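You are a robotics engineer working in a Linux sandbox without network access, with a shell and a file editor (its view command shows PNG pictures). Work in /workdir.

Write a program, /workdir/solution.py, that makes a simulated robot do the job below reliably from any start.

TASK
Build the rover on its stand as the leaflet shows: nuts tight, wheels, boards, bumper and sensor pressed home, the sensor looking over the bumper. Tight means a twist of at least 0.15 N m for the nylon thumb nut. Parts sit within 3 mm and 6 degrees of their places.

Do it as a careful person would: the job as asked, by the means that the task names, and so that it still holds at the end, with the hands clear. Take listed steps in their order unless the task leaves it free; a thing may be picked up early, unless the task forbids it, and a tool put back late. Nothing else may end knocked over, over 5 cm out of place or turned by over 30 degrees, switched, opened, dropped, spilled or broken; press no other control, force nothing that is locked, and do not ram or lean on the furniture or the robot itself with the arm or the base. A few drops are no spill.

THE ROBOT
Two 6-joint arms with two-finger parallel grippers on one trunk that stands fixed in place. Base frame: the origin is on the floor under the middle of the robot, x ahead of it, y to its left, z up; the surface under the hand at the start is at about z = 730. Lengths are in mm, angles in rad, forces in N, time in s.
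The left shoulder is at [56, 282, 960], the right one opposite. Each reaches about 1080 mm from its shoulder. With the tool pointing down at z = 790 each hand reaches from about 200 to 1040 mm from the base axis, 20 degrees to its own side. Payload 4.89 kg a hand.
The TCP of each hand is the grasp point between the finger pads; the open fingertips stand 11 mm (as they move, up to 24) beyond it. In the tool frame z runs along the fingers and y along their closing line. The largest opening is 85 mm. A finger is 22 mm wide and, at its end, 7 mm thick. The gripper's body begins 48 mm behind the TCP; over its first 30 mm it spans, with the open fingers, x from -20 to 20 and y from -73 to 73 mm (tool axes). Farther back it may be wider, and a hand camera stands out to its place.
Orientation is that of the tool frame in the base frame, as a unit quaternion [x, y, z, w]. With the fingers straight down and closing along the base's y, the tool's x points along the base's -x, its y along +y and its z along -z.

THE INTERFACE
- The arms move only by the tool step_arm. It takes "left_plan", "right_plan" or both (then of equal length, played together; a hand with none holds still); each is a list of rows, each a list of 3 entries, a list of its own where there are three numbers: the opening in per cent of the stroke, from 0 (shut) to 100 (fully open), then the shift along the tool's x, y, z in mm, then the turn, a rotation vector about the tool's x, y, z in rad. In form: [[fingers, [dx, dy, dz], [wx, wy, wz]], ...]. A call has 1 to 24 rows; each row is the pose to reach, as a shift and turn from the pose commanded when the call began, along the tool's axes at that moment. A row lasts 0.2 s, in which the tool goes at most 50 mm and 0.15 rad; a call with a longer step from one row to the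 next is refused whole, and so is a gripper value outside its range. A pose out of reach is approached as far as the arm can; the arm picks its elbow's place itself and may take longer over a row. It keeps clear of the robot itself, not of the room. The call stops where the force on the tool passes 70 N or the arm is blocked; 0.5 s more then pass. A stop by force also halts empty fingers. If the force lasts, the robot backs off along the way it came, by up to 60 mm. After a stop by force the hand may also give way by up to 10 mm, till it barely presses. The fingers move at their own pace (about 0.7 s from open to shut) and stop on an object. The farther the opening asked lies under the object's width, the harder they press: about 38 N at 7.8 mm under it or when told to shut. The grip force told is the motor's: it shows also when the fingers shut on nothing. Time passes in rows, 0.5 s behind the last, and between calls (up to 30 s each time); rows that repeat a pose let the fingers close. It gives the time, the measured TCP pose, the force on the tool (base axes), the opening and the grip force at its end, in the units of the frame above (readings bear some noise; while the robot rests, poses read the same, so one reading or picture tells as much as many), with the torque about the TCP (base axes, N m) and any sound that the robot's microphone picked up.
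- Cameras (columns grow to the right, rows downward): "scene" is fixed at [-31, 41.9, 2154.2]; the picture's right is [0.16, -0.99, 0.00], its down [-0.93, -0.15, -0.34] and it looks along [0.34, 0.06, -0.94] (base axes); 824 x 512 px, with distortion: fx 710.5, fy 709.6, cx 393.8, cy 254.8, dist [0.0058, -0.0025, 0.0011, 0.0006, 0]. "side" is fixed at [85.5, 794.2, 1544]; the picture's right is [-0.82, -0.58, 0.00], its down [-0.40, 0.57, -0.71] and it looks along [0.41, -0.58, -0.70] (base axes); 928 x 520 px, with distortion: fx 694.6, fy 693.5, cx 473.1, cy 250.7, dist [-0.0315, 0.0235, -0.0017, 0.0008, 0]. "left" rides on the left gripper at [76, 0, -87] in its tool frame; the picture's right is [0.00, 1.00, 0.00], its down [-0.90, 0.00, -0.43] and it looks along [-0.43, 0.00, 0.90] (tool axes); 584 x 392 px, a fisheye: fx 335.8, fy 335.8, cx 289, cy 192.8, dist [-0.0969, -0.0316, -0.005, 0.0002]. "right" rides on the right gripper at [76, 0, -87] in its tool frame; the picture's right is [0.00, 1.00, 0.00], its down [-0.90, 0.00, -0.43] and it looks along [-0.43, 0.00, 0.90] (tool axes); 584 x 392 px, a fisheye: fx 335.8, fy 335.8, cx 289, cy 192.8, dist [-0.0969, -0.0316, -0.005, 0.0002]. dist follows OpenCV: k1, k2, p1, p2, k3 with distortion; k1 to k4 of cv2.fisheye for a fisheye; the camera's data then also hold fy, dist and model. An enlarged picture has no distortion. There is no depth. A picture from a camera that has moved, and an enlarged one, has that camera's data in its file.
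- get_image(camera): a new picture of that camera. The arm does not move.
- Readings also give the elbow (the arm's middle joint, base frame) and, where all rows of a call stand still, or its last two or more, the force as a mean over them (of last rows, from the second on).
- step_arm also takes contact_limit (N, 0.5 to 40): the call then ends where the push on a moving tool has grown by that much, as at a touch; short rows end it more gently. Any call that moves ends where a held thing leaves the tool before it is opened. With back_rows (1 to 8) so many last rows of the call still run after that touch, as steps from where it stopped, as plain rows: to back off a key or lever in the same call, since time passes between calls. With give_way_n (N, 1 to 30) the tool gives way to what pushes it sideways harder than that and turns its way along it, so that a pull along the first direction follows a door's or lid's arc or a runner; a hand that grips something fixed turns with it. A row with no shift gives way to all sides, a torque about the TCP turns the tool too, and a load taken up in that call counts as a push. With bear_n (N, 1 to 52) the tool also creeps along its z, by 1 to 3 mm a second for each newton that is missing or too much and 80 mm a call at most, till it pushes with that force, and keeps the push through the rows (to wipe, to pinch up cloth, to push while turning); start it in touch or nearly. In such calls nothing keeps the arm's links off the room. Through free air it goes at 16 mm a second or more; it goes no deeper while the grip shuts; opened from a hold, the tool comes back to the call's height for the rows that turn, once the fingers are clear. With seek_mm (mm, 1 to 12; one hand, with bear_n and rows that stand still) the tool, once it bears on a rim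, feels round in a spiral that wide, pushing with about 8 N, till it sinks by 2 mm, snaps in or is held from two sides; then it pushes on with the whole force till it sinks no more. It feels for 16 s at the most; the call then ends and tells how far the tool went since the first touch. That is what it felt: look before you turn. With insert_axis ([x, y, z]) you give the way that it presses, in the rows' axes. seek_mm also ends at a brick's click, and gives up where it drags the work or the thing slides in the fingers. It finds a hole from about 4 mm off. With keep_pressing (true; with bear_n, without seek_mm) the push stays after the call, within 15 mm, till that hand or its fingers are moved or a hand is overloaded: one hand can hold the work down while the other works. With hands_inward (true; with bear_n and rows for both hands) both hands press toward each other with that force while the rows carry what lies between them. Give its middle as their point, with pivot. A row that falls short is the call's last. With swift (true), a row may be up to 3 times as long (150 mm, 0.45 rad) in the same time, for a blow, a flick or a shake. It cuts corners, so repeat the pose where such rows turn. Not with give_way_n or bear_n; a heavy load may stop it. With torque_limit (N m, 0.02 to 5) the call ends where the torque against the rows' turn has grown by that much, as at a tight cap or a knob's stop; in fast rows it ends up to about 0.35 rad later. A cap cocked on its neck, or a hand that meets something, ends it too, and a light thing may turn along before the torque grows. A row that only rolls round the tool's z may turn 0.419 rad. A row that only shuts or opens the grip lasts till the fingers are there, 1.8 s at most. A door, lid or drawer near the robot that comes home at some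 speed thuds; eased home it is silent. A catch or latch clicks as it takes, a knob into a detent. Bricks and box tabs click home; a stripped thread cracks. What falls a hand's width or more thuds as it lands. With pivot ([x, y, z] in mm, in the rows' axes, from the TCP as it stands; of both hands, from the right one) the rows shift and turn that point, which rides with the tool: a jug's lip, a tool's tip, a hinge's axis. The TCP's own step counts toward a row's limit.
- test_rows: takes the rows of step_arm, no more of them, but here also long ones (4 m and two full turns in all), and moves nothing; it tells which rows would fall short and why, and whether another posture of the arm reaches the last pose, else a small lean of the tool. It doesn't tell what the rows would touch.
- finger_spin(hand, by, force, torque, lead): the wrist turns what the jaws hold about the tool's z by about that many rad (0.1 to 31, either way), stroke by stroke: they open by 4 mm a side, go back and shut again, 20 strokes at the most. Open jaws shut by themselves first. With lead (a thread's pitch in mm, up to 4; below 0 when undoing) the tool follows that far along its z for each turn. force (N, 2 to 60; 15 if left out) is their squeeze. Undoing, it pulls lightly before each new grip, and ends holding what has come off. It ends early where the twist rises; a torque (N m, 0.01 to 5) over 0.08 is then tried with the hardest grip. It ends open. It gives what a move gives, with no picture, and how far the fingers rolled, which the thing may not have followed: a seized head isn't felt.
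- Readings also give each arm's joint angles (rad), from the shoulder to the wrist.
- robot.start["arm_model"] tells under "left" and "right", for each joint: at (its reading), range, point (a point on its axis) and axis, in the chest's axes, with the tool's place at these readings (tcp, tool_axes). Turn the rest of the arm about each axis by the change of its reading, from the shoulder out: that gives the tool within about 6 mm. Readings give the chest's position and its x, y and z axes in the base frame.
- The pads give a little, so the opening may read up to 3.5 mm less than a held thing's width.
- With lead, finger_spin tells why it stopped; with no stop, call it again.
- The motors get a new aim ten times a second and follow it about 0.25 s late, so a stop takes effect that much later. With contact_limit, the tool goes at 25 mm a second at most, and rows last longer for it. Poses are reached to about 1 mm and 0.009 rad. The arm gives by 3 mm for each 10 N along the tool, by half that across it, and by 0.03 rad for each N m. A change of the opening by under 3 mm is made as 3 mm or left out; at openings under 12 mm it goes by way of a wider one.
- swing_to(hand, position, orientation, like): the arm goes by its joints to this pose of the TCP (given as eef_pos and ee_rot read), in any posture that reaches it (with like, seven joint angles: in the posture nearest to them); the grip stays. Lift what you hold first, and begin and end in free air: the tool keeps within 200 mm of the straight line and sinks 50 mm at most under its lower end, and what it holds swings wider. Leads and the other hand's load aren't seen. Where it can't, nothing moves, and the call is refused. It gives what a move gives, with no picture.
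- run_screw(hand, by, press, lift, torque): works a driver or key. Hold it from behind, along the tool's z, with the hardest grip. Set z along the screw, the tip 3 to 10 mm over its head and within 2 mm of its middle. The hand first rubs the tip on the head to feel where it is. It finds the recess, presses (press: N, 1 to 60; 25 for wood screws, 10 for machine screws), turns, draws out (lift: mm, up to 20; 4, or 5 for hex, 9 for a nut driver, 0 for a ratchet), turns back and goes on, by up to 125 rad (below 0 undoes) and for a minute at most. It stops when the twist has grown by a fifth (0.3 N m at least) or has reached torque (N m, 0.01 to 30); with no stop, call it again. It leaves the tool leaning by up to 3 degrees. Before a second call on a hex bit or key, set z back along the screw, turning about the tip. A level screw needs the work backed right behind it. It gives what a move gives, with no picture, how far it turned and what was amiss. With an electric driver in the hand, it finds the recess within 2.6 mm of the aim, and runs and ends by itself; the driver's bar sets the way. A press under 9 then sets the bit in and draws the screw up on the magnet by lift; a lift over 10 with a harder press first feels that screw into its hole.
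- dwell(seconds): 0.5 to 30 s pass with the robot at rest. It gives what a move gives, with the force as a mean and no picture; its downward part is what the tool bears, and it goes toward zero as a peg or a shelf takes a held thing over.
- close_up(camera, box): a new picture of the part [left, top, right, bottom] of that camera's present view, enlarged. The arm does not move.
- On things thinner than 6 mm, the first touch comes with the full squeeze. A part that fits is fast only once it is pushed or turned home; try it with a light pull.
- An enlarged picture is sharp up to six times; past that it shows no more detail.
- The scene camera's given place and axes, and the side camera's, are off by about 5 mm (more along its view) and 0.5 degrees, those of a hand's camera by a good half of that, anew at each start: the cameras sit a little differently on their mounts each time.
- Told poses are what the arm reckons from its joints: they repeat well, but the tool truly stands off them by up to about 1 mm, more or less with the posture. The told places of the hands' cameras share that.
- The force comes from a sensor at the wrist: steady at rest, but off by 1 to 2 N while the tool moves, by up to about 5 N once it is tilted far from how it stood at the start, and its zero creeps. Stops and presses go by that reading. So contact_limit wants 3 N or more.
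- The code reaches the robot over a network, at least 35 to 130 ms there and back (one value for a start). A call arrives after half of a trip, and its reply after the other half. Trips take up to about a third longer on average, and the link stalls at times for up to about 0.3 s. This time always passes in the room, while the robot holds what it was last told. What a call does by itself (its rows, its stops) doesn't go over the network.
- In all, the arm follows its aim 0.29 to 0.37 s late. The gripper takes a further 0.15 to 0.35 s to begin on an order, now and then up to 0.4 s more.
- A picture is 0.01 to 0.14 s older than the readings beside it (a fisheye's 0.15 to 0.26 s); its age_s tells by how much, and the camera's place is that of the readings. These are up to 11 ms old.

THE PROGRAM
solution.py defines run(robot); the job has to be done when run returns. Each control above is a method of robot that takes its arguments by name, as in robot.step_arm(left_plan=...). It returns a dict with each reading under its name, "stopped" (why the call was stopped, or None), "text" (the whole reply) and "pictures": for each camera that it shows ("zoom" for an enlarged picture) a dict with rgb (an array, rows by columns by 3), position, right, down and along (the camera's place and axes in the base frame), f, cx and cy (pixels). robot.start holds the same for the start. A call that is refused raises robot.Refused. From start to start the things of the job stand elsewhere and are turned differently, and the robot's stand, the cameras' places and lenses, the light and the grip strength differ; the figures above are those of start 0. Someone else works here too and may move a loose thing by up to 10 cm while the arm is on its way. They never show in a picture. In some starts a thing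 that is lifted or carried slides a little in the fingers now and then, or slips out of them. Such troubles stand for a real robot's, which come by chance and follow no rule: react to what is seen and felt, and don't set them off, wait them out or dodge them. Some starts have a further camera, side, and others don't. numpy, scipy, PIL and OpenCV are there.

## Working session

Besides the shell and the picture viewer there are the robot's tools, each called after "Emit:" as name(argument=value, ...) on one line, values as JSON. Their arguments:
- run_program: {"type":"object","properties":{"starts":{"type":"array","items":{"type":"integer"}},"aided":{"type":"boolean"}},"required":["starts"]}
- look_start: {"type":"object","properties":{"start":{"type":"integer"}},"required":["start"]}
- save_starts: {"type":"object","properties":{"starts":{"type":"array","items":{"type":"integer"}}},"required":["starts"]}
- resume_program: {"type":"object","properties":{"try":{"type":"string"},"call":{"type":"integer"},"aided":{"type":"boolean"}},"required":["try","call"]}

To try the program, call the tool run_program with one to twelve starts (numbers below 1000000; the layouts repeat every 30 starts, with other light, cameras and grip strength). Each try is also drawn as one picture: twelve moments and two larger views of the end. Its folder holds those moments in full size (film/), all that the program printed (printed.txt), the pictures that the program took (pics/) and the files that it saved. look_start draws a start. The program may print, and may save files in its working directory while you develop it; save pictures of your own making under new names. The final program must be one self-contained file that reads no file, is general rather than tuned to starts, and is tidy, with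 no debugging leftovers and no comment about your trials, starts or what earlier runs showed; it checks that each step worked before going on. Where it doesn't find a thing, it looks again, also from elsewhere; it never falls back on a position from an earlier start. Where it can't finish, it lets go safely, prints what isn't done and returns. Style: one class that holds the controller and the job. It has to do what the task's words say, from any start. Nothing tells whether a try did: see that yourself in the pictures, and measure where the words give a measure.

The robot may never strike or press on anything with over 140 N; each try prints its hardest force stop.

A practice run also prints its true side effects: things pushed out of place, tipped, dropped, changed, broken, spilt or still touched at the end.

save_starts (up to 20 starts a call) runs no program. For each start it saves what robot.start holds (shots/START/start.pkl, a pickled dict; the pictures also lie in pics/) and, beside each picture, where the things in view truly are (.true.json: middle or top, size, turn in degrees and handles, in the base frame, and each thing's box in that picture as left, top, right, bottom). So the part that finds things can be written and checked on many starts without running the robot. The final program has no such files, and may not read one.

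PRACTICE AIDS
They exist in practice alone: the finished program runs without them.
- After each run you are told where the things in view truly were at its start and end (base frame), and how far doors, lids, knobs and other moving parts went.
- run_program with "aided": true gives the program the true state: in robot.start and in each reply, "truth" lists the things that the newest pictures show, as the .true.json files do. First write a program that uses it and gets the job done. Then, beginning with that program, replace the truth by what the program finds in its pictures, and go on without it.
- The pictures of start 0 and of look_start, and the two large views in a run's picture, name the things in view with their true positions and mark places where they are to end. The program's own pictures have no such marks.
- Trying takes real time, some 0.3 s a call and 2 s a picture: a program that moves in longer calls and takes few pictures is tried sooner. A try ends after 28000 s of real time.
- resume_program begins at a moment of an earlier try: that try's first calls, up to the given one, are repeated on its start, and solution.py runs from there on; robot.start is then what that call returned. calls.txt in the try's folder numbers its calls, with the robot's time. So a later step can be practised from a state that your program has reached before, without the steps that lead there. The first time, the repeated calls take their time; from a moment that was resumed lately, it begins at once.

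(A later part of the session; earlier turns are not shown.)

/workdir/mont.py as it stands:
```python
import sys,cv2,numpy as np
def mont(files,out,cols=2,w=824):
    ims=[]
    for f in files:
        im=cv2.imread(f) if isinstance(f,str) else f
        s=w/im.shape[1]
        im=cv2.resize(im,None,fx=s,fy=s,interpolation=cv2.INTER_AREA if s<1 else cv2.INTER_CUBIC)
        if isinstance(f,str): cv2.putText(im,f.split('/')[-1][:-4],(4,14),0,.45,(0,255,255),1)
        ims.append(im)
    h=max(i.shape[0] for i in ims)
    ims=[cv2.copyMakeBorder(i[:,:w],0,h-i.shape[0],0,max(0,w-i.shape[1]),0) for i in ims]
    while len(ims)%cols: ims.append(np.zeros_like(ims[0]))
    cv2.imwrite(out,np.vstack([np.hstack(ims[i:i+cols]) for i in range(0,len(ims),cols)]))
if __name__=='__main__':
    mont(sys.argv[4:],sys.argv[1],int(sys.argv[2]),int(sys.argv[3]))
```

View /workdir/v/a.png

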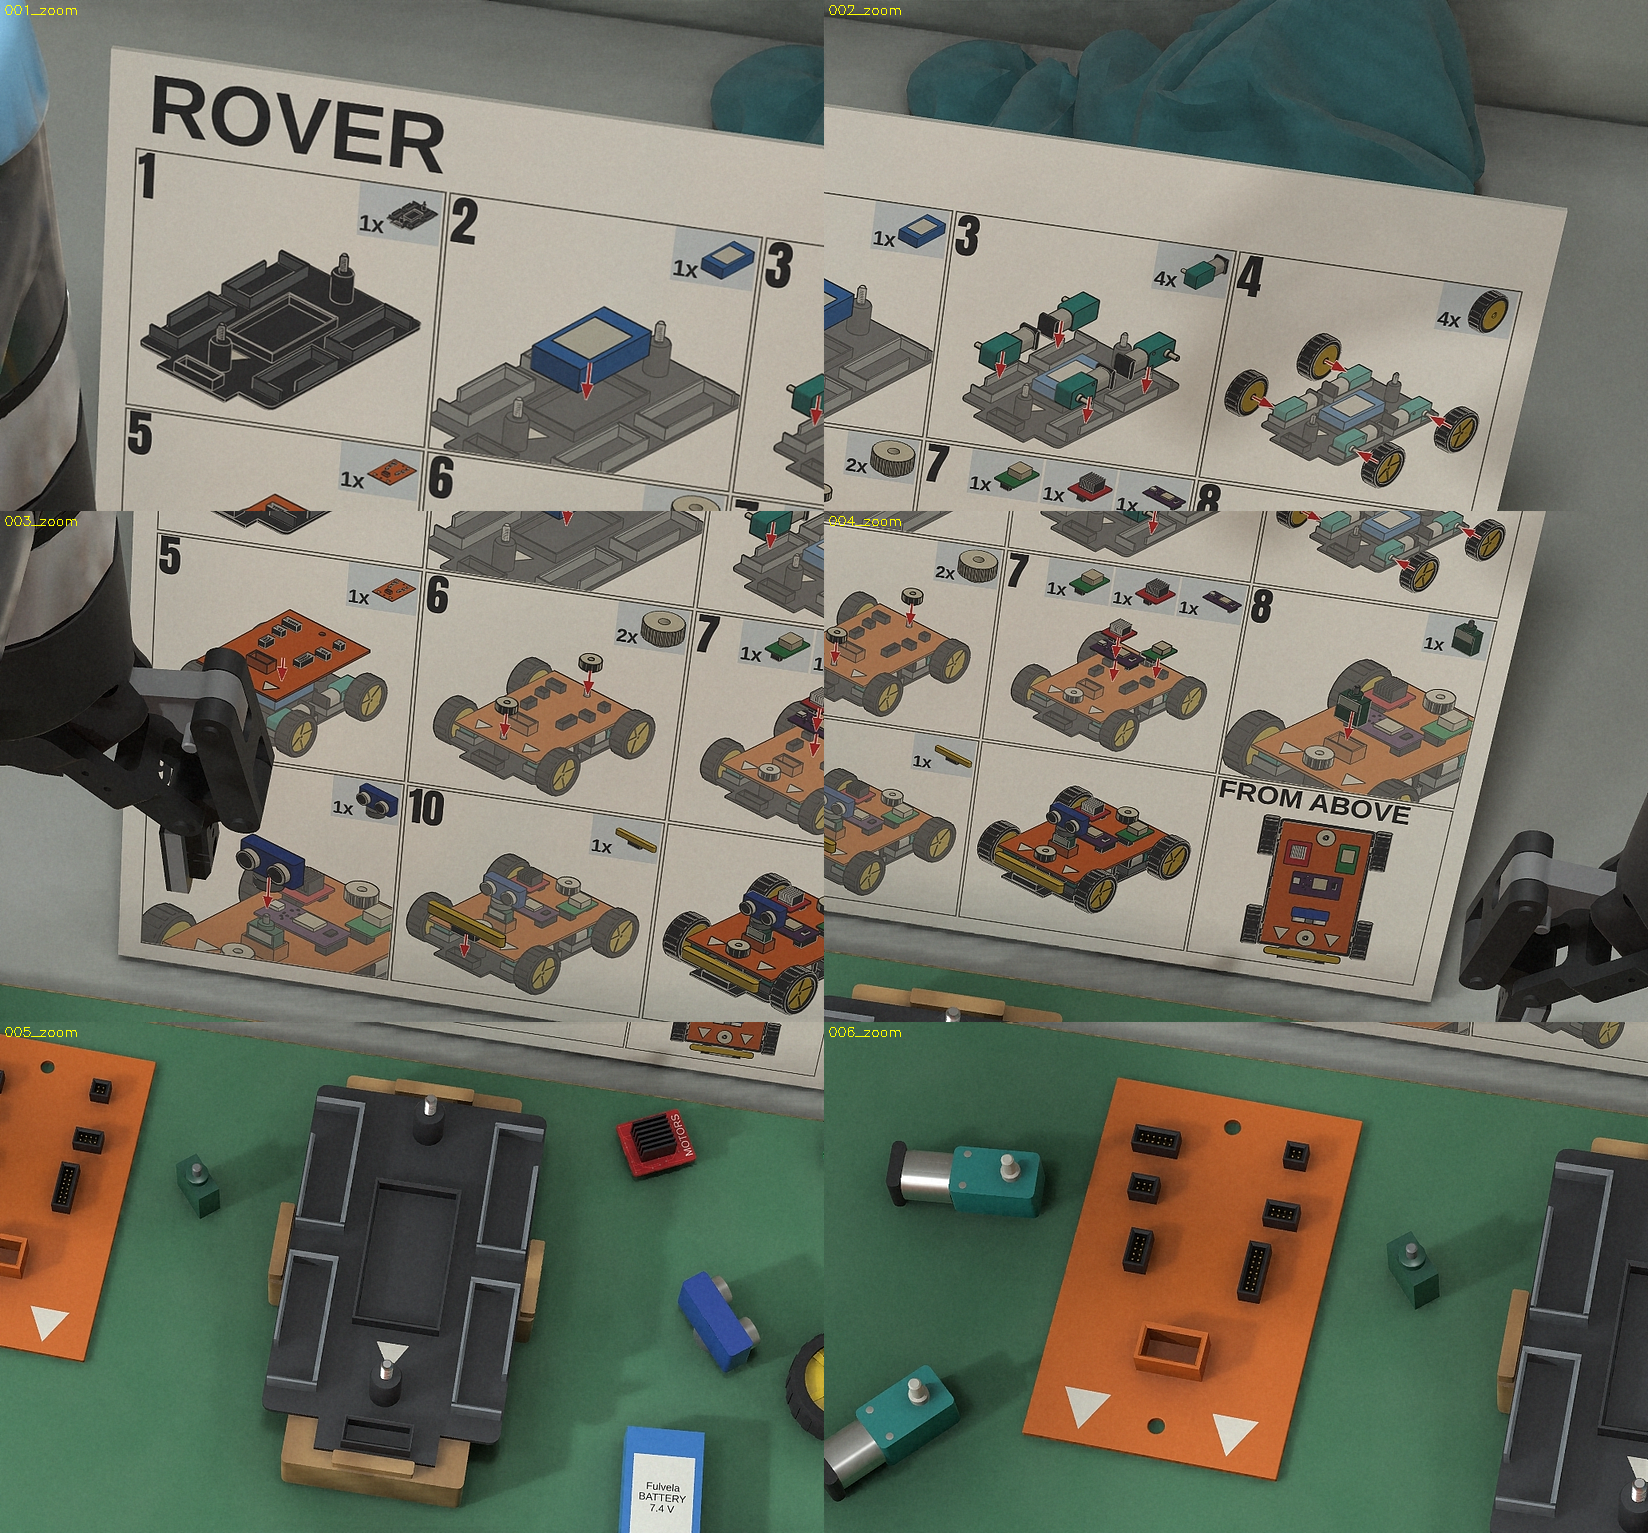

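```bash
cd /workdir
cat > xlib.py <<'E'
import numpy as np, time, os, cv2, pickle
from scipy.spatial.transform import Rotation as Rot
np.set_printoptions(precision=2,suppress=True,linewidth=200)
DOWN=np.diag([-1.,1,-1])
CAM_P=np.array([76,0,-87.]); CAM_R=np.array([[0,1,0],[-.9032,0,-.4292],[-.4292,0,.9032]]).T
def T(R=None,p=(0,0,0)):
    M=np.eye(4); M[:3,3]=p
    if R is not None: M[:3,:3]=R
    return M
def rx(a): return Rot.from_euler('x',a,degrees=True).as_matrix()
def ry(a): return Rot.from_euler('y',a,degrees=True).as_matrix()
def rz(a): return Rot.from_euler('z',a,degrees=True).as_matrix()
class X:
    def __init__(s,robot):
        s.r=robot; s.last=dict(robot.start); s.g={'left':100,'right':100}; s.n=0; s.log=[]
        if 'left_eef_pos' not in s.last: s.up(robot.dwell(seconds=.5))
    def up(s,r):
        s.last.update(r); return r
    def pose(s,h): return T(Rot.from_quat(s.last[h+'_ee_rot']).as_matrix(),s.last[h+'_eef_pos'])
    def rep(s,h,tag=''):
        l=s.last; print(tag,h,l['time_s'],l[h+'_eef_pos'],'F',l[h+'_ft_force'],'M',l[h+'_moment'],'o',l[h+'_opening'],l[h+'_grip_force'],l['stopped'],[x for x in l['text'].split('\n') if not x.startswith(('left_','right_','chest','time_s','left joints','right joints'))])
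    def go(s,h,P,step=45,ang=.14,g=None,hold=0,**kw):
        if g is not None: s.g[h]=g
        while True:
            D=np.linalg.inv(s.pose(h))@P; w=Rot.from_matrix(D[:3,:3]).as_rotvec(); d=D[:3,3]
            n=max(1,int(np.ceil(max(np.linalg.norm(d)/step,np.linalg.norm(w)/ang))))
            rows=[[s.g[h],list(d*k/n),list(w*k/n)] for k in range(1,min(n,24)+1)]
            rows+= [rows[-1]]*min(hold,24-len(rows))
            r=s.up(s.r.step_arm(**{h+'_plan':rows},**kw))
            if r['stopped']: s.rep(h,'STOP')
            if n<=24 or r['stopped']: return r
    def grip(s,h,g,n=1):
        s.g[h]=g; return s.up(s.r.step_arm(**{h+'_plan':[[g,[0,0,0],[0,0,0]]]*n}))
    def view(s,h,p,yaw=0,tilt=0,d=200):
        R=rz(yaw)@ry(tilt)@DOWN
        c=np.array(p)-R@CAM_R[:,2]*d
        return T(R,c-R@CAM_P)
    def zoom(s,h,p,size,tag='',cam=None):
        C=s.pose(h)@T(CAM_R,CAM_P); q=C[:3,:3].T@(np.array(p)-C[:3,3])
        u,v=cv2.fisheye.projectPoints(q.reshape(1,1,3),np.zeros(3),np.zeros(3),np.array([[335.8,0,289],[0,335.8,192.8],[0,0,1]]),np.array([-0.0969,-0.0316,-0.005,0.0002]))[0].ravel()
        a=335.8*size/2/np.linalg.norm(q)
        box=[u-a,v-a*392/584,u+a,v+a*392/584]
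        box=[int(round(x)) for x in np.clip(box,0,[584,392,584,392])]
        r=s.r.close_up(camera=h,box=box); z=r['pictures']['zoom']
        s.n+=1
        print('zoom',s.n,tag,box,z['f'],z['cx'],z['cy'],z['rgb'].shape)
        s.log.append(dict(z,tag=tag,hand=h,pose=s.pose(h),box=box,n=s.n))
        return z
    def save(s):
        pickle.dump(s.log,open('log.pkl','wb'))
E
cat > solution.py <<'E'
import sys; sys.path.insert(0,'/workdir')
from xlib import *
def run(robot):
    x=X(robot); t=time.time()
    def look(h,p,size,tag,yaw=0,tilt=0,d=200):
        x.go(h,x.view(h,p,yaw,tilt,d)); x.zoom(h,p,size,tag); print(time.time()-t,x.last['time_s'])
    x.go('right',T(DOWN,[500,-350,1050]))
    look('left',[580,90,780],260,'chassis',0,15,300)
    robot.get_image(camera='left')
    look('left',[634,395,755],90,'motor',0,0)
    look('left',[634,395,755],90,'motor',0,-25)
    look('left',[650,520,741],90,'motor side',60,-15)
    look('left',[621,197,758],70,'servo',40,-25)
    look('left',[732,428,737],60,'nut',0,-15)
    x.go('left',T(DOWN,[500,350,1050]))
    look('right',[682,-236,748],90,'ctrl',0,0)
    look('right',[685,-31,752],70,'driver',0,-10)
    look('right',[702,-137,750],70,'recv',0,-10)
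    look('right',[565,-140,751],90,'wheel',0,0)
    look('right',[580,-70,755],80,'sensor',60,-20)
    look('right',[425,60,750],140,'bumper',0,-15)
    x.save()
E
```

```text
(no output)
```

Emit:
run_program(starts=[0], aided=true)

```text
start 0: the program ran to its end; ended at 28 s after 27 calls; force stops 0; side effects: none; picture: runs/005_start0/film.png
truly, at the start (base frame, mm): battery pack middle [489.0, -57.0, 751.0], turned -86.0 degrees; gear motor middle [435.0, 454.0, 757.0], turned -87.0 degrees; gear motor middle [634.0, 395.0, 757.0], turned 94.0 degrees; gear motor middle [512.0, 404.0, 757.0], turned 136.0 degrees; gear motor middle [650.0, 520.0, 741.0], turned -171.0 degrees; top deck middle [608.0, 290.0, 749.0], turned -92.0 degrees; head servo middle [621.0, 197.0, 758.0], turned 40.0 degrees; rover wheel middle [449.0, -120.0, 751.0], turned 2.0 degrees; rover wheel middle [473.0, -232.0, 751.0], turned -90.0 degrees; rover wheel middle [565.0, -140.0, 751.0], turned -90.0 degrees; rover wheel middle [552.0, -214.0, 751.0], turned -84.0 degrees; nylon thumb nut middle [732.0, 428.0, 737.0], turned 147.0 degrees; nylon thumb nut middle [384.0, 81.0, 739.0], turned 109.0 degrees; drive controller middle [682.0, -236.0, 748.0], turned -20.0 degrees; motor driver board middle [685.0, -31.0, 752.0], turned 26.0 degrees; remote receiver middle [702.0, -137.0, 750.0], turned -1.0 degrees
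truly, at the end (base frame, mm): battery pack middle [489.0, -57.0, 751.0], turned -86.0 degrees; gear motor middle [435.0, 454.0, 757.0], turned -87.0 degrees; gear motor middle [634.0, 395.0, 757.0], turned 94.0 degrees; gear motor middle [512.0, 404.0, 757.0], turned 136.0 degrees; gear motor middle [650.0, 520.0, 741.0], turned -171.0 degrees; top deck middle [608.0, 290.0, 749.0], turned -92.0 degrees; head servo middle [621.0, 197.0, 758.0], turned 40.0 degrees; rover wheel middle [449.0, -120.0, 751.0], turned 2.0 degrees; rover wheel middle [473.0, -232.0, 751.0], turned -90.0 degrees; rover wheel middle [565.0, -140.0, 751.0], turned -90.0 degrees; rover wheel middle [552.0, -214.0, 751.0], turned -84.0 degrees; nylon thumb nut middle [732.0, 428.0, 737.0], turned 147.0 degrees; nylon thumb nut middle [384.0, 81.0, 739.0], turned 109.0 degrees; drive controller middle [682.0, -236.0, 748.0], turned -20.0 degrees; motor driver board middle [685.0, -31.0, 752.0], turned 26.0 degrees; remote receiver middle [702.0, -137.0, 750.0], turned -1.0 degrees
zoom 1 chassis [144, 95, 435, 291] 588.6 290.6 291.4 (584, 584, 3)
5.0700156688690186 3.5
zoom 2 motor [213, 143, 364, 245] 1255.7 293.8 287.1 (584, 584, 3)
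10.727505207061768 5.9
zoom 3 motor [212, 141, 364, 243] 1247.3 295.7 294.8 (584, 584, 3)
13.448386192321777 7.5
zoom 4 motor side [213, 144, 364, 245] 1255.7 293.8 285.1 (584, 584, 3)
16.810636281967163 9.8
zoom 5 servo [231, 152, 348, 231] 1644.2 289.2 298.1 (584, 584, 3)
20.326489448547363 12.2
zoom 6 nut [238, 159, 339, 226] 1913.8 294.8 293.9 (584, 584, 3)
23.32078504562378 14.5
zoom 7 ctrl [214, 142, 365, 243] 1256.9 289.6 292.9 (584, 584, 3)
29.274993419647217 18.8
zoom 8 driver [230, 151, 348, 230] 1629.8 291.8 303.1 (584, 584, 3)
32.02666425704956 20.6
zoom 9 recv [230, 152, 348, 231] 1629.8 291.8 298.0 (584, 584, 3)
34.63326835632324 22.1
zoom 10 wheel [215, 142, 366, 243] 1256.9 285.6 292.9 (584, 584, 3)
37.24820423126221 23.4
zoom 11 sensor [221, 148, 356, 238] 1416.2 294.0 290.8 (584, 584, 3)
40.78560829162598 25.8
zoom 12 bumper [171, 114, 406, 272] 767.5 293.3 291.3 (584, 584, 3)
44.22426438331604 28.3
```

```bash
cd /workdir; python3 mont.py v/a.png 4 480 runs/005_start0/pics/*_zoom.png
```

```text
(no output)
```

View /workdir/v/a.png

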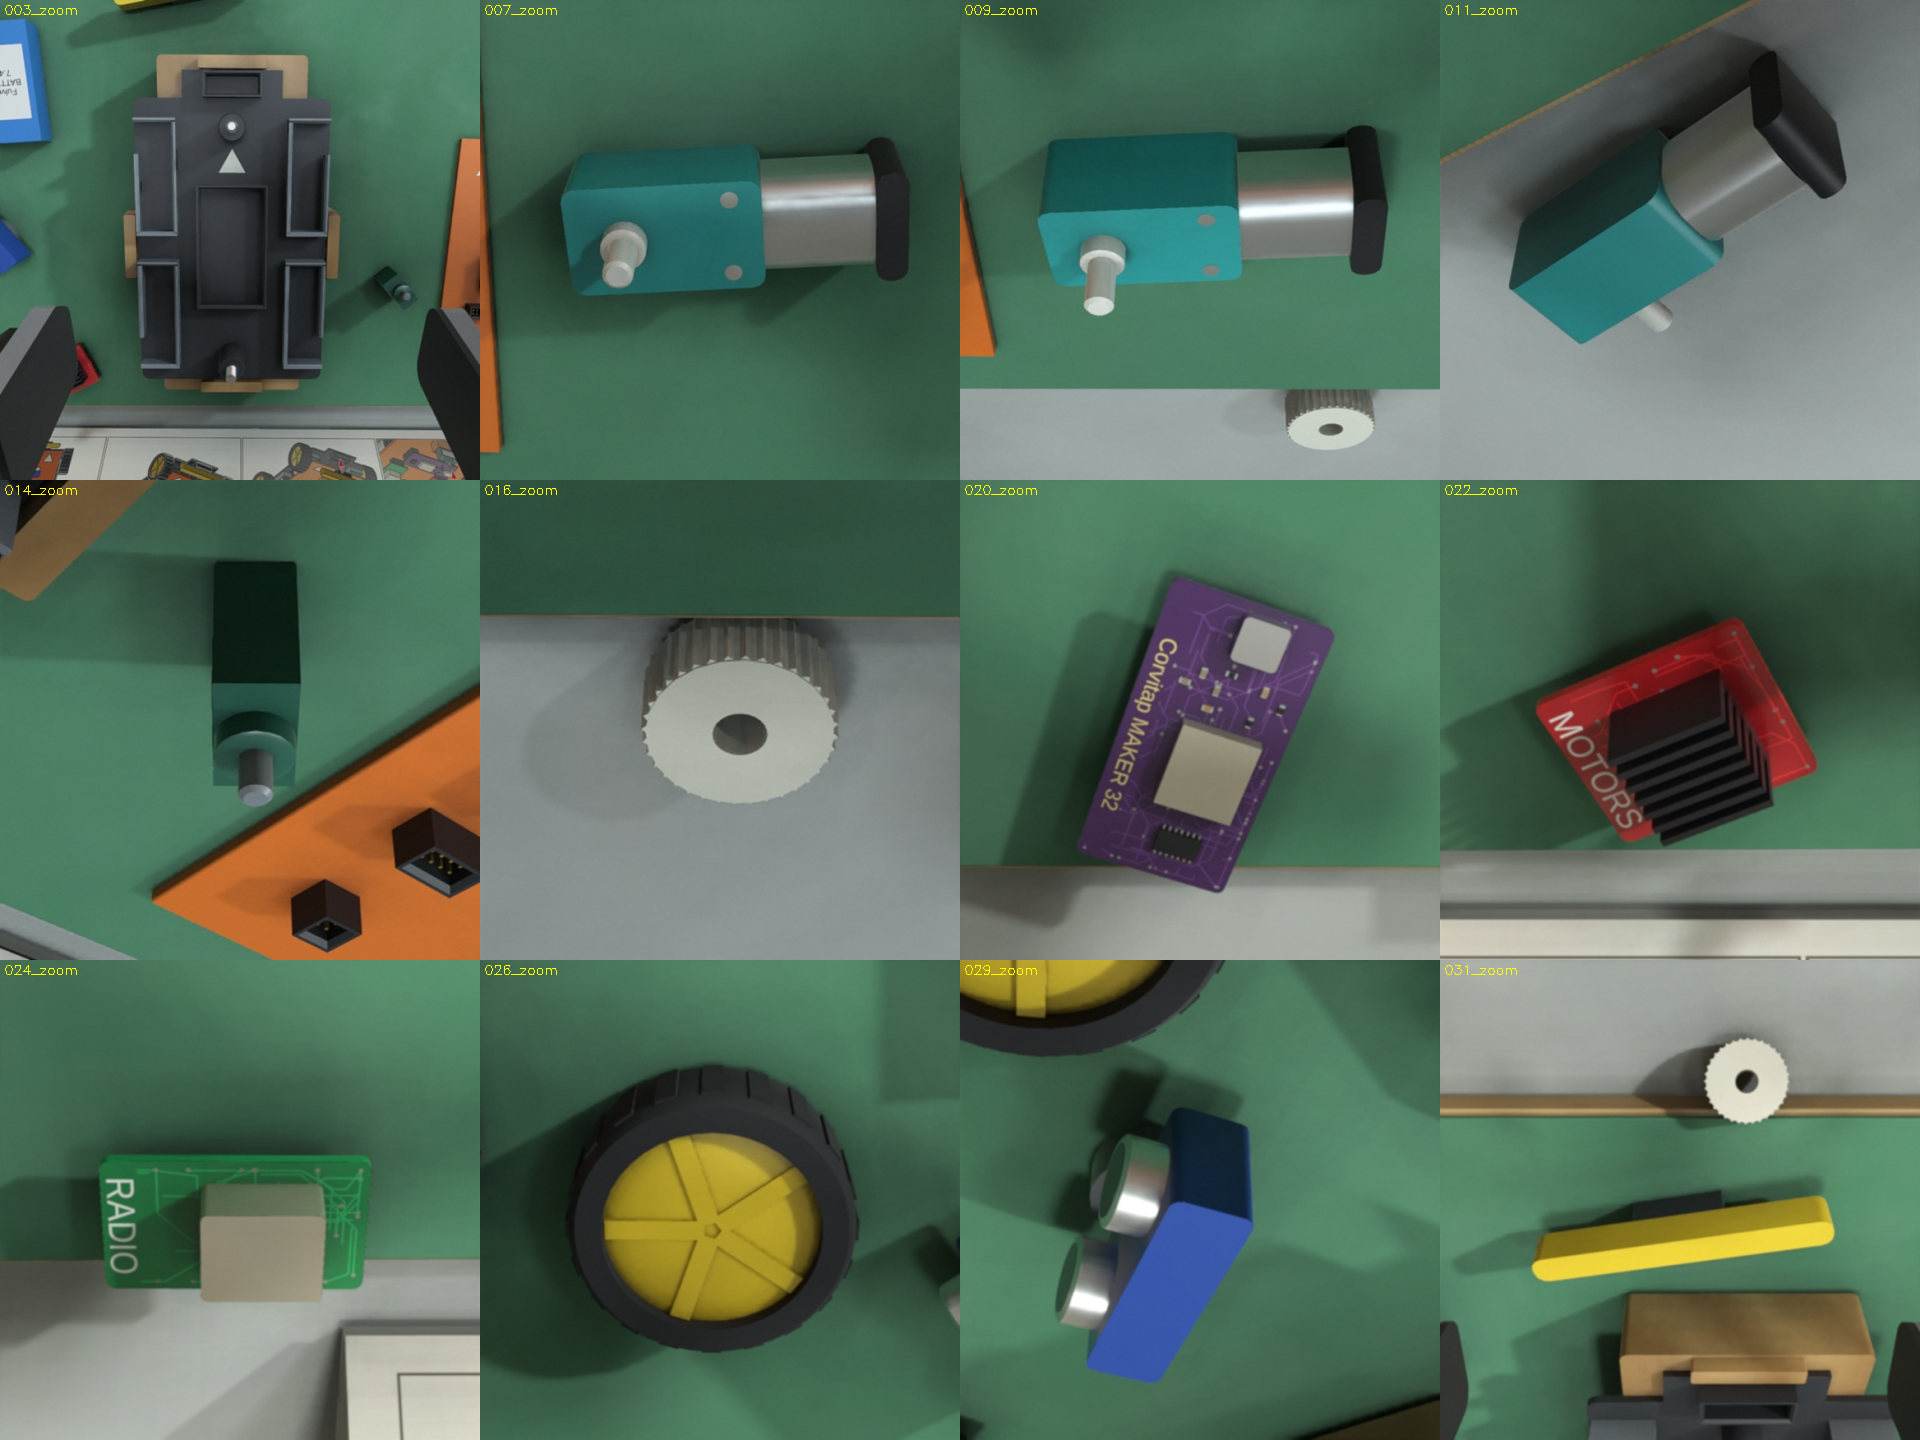

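```bash
cd /workdir; cat > solution.py <<'E'
import sys; sys.path.insert(0,'/workdir')
from xlib import *
def run(robot):
    x=X(robot); t=time.time()
    def look(h,p,size,tag,yaw=0,zen=25,d=220):
        x.go(h,x.view(h,p,yaw,25.4-zen,d)); x.zoom(h,p,size,tag)
    x.go('right',T(DOWN,[450,-400,1100]))
    for yaw,zen in [(0,0),(0,40),(-70,40),(-140,30),(-70,10),(0,15),(80,40),(150,30),(80,15)]:
        look('left',[580,90,780],260,'chassis',yaw,zen,330)
        for p in ([520,55,780],[520,125,780],[630,55,780],[630,125,780]): x.zoom('left',p,120,'chassis')
        look('left',[608,290,745],200,'deck',yaw,zen,300)
        for p in ([575,290,745],[645,290,745]): x.zoom('left',p,110,'deck')
    for yaw,zen in [(0,0),(0,55),(-80,55),(-150,35),(-40,20),(80,55),(150,35),(70,20)]:
        look('left',[634,395,755],85,'motor',yaw,zen)
        x.zoom('left',[732,428,737],60,'nut')
        look('left',[621,197,758],60,'servo',yaw,zen,250)
    x.go('left',T(DOWN,[450,400,1100]))
    for yaw,zen in [(0,0),(0,55),(-80,55),(-150,35),(-40,20),(80,45),(150,35),(70,20)]:
        look('right',[682,-236,748],85,'ctrl',yaw,zen,250)
        x.zoom('right',[702,-137,750],60,'recv')
        look('right',[600,-70,755],80,'x',yaw,zen,280)
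        x.zoom('right',[685,-31,752],60,'driver')
        x.zoom('right',[585,-72,755],70,'sensor')
        x.zoom('right',[565,-140,751],80,'wheel')
        look('right',[440,30,750],200,'x',yaw,zen,280)
        x.zoom('right',[489,-57,751],100,'battery')
        x.zoom('right',[428,62,750],120,'bumper')
    x.save()
E
```

```text
(no output)
```

Emit:
run_program(starts=[0])

```text
start 0: the program ran to its end; ended at 143 s after 228 calls; force stops 0; side effects: none; picture: runs/006_start0/film.png
truly, at the start (base frame, mm): battery pack middle [489.0, -57.0, 751.0], turned -86.0 degrees; gear motor middle [435.0, 454.0, 757.0], turned -87.0 degrees; gear motor middle [634.0, 395.0, 757.0], turned 94.0 degrees; gear motor middle [512.0, 404.0, 757.0], turned 136.0 degrees; gear motor middle [650.0, 520.0, 741.0], turned -171.0 degrees; top deck middle [608.0, 290.0, 749.0], turned -92.0 degrees; head servo middle [621.0, 197.0, 758.0], turned 40.0 degrees; rover wheel middle [449.0, -120.0, 751.0], turned 2.0 degrees; rover wheel middle [473.0, -232.0, 751.0], turned -90.0 degrees; rover wheel middle [565.0, -140.0, 751.0], turned -90.0 degrees; rover wheel middle [552.0, -214.0, 751.0], turned -84.0 degrees; nylon thumb nut middle [732.0, 428.0, 737.0], turned 147.0 degrees; nylon thumb nut middle [384.0, 81.0, 739.0], turned 109.0 degrees; drive controller middle [682.0, -236.0, 748.0], turned -20.0 degrees; motor driver board middle [685.0, -31.0, 752.0], turned 26.0 degrees; remote receiver middle [702.0, -137.0, 750.0], turned -1.0 degrees
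truly, at the end (base frame, mm): battery pack middle [489.0, -57.0, 751.0], turned -86.0 degrees; gear motor middle [435.0, 454.0, 757.0], turned -87.0 degrees; gear motor middle [634.0, 395.0, 757.0], turned 94.0 degrees; gear motor middle [512.0, 404.0, 757.0], turned 136.0 degrees; gear motor middle [650.0, 520.0, 741.0], turned -171.0 degrees; top deck middle [608.0, 290.0, 749.0], turned -92.0 degrees; head servo middle [621.0, 197.0, 758.0], turned 40.0 degrees; rover wheel middle [449.0, -120.0, 751.0], turned 2.0 degrees; rover wheel middle [473.0, -232.0, 751.0], turned -90.0 degrees; rover wheel middle [565.0, -140.0, 751.0], turned -90.0 degrees; rover wheel middle [552.0, -214.0, 751.0], turned -84.0 degrees; nylon thumb nut middle [732.0, 428.0, 737.0], turned 147.0 degrees; nylon thumb nut middle [384.0, 81.0, 739.0], turned 109.0 degrees; drive controller middle [682.0, -236.0, 748.0], turned -20.0 degrees; motor driver board middle [685.0, -31.0, 752.0], turned 26.0 degrees; remote receiver middle [702.0, -137.0, 750.0], turned -1.0 degrees
5, 270] 1189.4 889.9 122.6 (584, 584, 3)
zoom 133 ctrl [231, 154, 345, 231] 1688.9 297.1 293.7 (584, 584, 3)
zoom 134 recv [368, 106, 448, 160] 1911.0 -463.0 673.5 (584, 584, 3)
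zoom 135 x [242, 161, 338, 226] 2017.2 285.5 287.7 (584, 584, 3)
zoom 136 driver [350, 212, 415, 255] 2178.6 -353.0 9.5 (584, 584, 3)
zoom 137 sensor [234, 154, 319, 211] 2178.6 375.0 359.9 (584, 584, 3)
zoom 138 wheel [160, 182, 249, 242] 1971.5 819.9 169.3 (584, 584, 3)
zoom 139 x [168, 110, 408, 272] 747.4 294.7 296.5 (584, 584, 3)
zoom 140 battery [199, 248, 303, 317] 1715.4 507.9 -201.7 (584, 584, 3)
zoom 141 bumper [234, 107, 383, 206] 1243.7 212.1 436.3 (584, 584, 3)
zoom 142 ctrl [229, 157, 344, 234] 1673.7 304.9 278.0 (584, 584, 3)
zoom 143 recv [254, 249, 316, 291] 2178.6 319.1 -225.5 (584, 584, 3)
zoom 144 x [242, 160, 337, 224] 2039.3 288.6 296.4 (584, 584, 3)
zoom 145 driver [181, 208, 242, 248] 2178.6 817.4 51.9 (584, 584, 3)
zoom 146 sensor [265, 160, 349, 217] 2178.6 172.1 320.5 (584, 584, 3)
zoom 147 wheel [265, 75, 378, 151] 1594.1 120.9 698.1 (584, 584, 3)
zoom 148 x [168, 113, 407, 274] 751.7 296.0 290.0 (584, 584, 3)
zoom 149 battery [129, 71, 268, 165] 1140.6 655.6 588.9 (584, 584, 3)
zoom 150 bumper [241, 172, 374, 261] 1416.2 208.0 186.1 (584, 584, 3)
zoom 151 ctrl [232, 153, 347, 230] 1673.7 289.2 298.1 (584, 584, 3)
zoom 152 recv [140, 200, 211, 248] 2178.6 1089.0 68.4 (584, 584, 3)
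zoom 153 x [241, 161, 337, 226] 2017.2 291.8 287.7 (584, 584, 3)
zoom 154 driver [153, 110, 229, 161] 2167.7 978.0 694.2 (584, 584, 3)
zoom 155 sensor [259, 178, 341, 233] 2178.6 218.8 208.1 (584, 584, 3)
zoom 156 wheel [333, 155, 426, 217] 1872.7 -247.0 333.2 (584, 584, 3)
zoom 157 x [170, 114, 410, 274] 748.2 288.9 288.6 (584, 584, 3)
zoom 158 battery [292, 52, 428, 144] 1199.2 -10.9 680.8 (584, 584, 3)
zoom 159 bumper [198, 173, 333, 264] 1389.1 397.0 178.8 (584, 584, 3)
zoom 160 ctrl [232, 155, 347, 231] 1673.7 289.2 291.1 (584, 584, 3)
zoom 161 recv [273, 277, 341, 323] 2178.6 164.3 -447.9 (584, 584, 3)
zoom 162 x [240, 162, 336, 227] 2017.2 298.1 281.5 (584, 584, 3)
zoom 163 driver [186, 237, 249, 280] 2178.6 783.3 -158.8 (584, 584, 3)
zoom 164 sensor [262, 158, 347, 215] 2178.6 188.6 333.7 (584, 584, 3)
zoom 165 wheel [250, 67, 350, 134] 1815.5 226.1 821.5 (584, 584, 3)
zoom 166 x [170, 111, 410, 272] 748.2 288.9 295.1 (584, 584, 3)
zoom 167 battery [136, 76, 258, 158] 1308.5 705.4 629.7 (584, 584, 3)
zoom 168 bumper [247, 173, 385, 266] 1351.8 173.7 176.8 (584, 584, 3)
```

```bash
cd /workdir; cat > dv.py <<'E'
import numpy as np, cv2, pickle
from xlib import T,rx,ry,rz,CAM_R,CAM_P
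from mont import mont
def proj(z,P):
    q=(np.asarray(P)-z['position'])@np.array([z['right'],z['down'],z['along']]).T
    return q[...,:2]/q[...,2:]*z['f']+[z['cx'],z['cy']]
def rect(z,F,xr,yr,s=8,grid=10,gain=1):
    xs=np.arange(xr[0],xr[1],1/s); ys=np.arange(yr[1],yr[0],-1/s)
    X,Y=np.meshgrid(xs,ys); P=np.stack([X,Y,0*X],-1)@F[:3,:3].T+F[:3,3]
    uv=proj(z,P).astype(np.float32)
    im=cv2.remap(z['rgb'][:,:,::-1].copy(),uv[...,0],uv[...,1],cv2.INTER_CUBIC)
    if gain!=1: im=(255*(im/255.)**(1/gain)).astype(np.uint8)
    if grid:
        for x in range(int(np.ceil(xr[0]/grid))*grid,int(xr[1]),grid):
            for y in range(int(np.ceil(yr[0]/grid))*grid,int(yr[1]),grid):
                cv2.drawMarker(im,(int((x-xr[0])*s),int((yr[1]-y)*s)),(0,255,255),cv2.MARKER_CROSS,5)
            cv2.putText(im,str(x),(int((x-xr[0])*s)-8,12),0,.4,(0,255,255),1)
        for y in range(int(np.ceil(yr[0]/grid))*grid,int(yr[1]),grid): cv2.putText(im,str(y),(0,int((yr[1]-y)*s)+4),0,.4,(0,255,255),1)
    return im
def gam(z,g=1.6): return (255*(z['rgb'][:,:,::-1]/255.)**(1/g)).astype(np.uint8)
E
python3 - <<'E'
from dv import *
L=pickle.load(open('runs/006_start0/log.pkl','rb'))
C=[z for z in L if z['tag']=='chassis']
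print(len(C),[z['n'] for z in C])
mont([gam(C[i]) for i in [1,2,3,4,11,12,13,14,16,17,31,34]],'v/a.png',4,480)
E
```

```text
45 [1, 2, 3, 4, 5, 9, 10, 11, 12, 13, 17, 18, 19, 20, 21, 25, 26, 27, 28, 29, 33, 34, 35, 36, 37, 41, 42, 43, 44, 45, 49, 50, 51, 52, 53, 57, 58, 59, 60, 61, 65, 66, 67, 68, 69]
```

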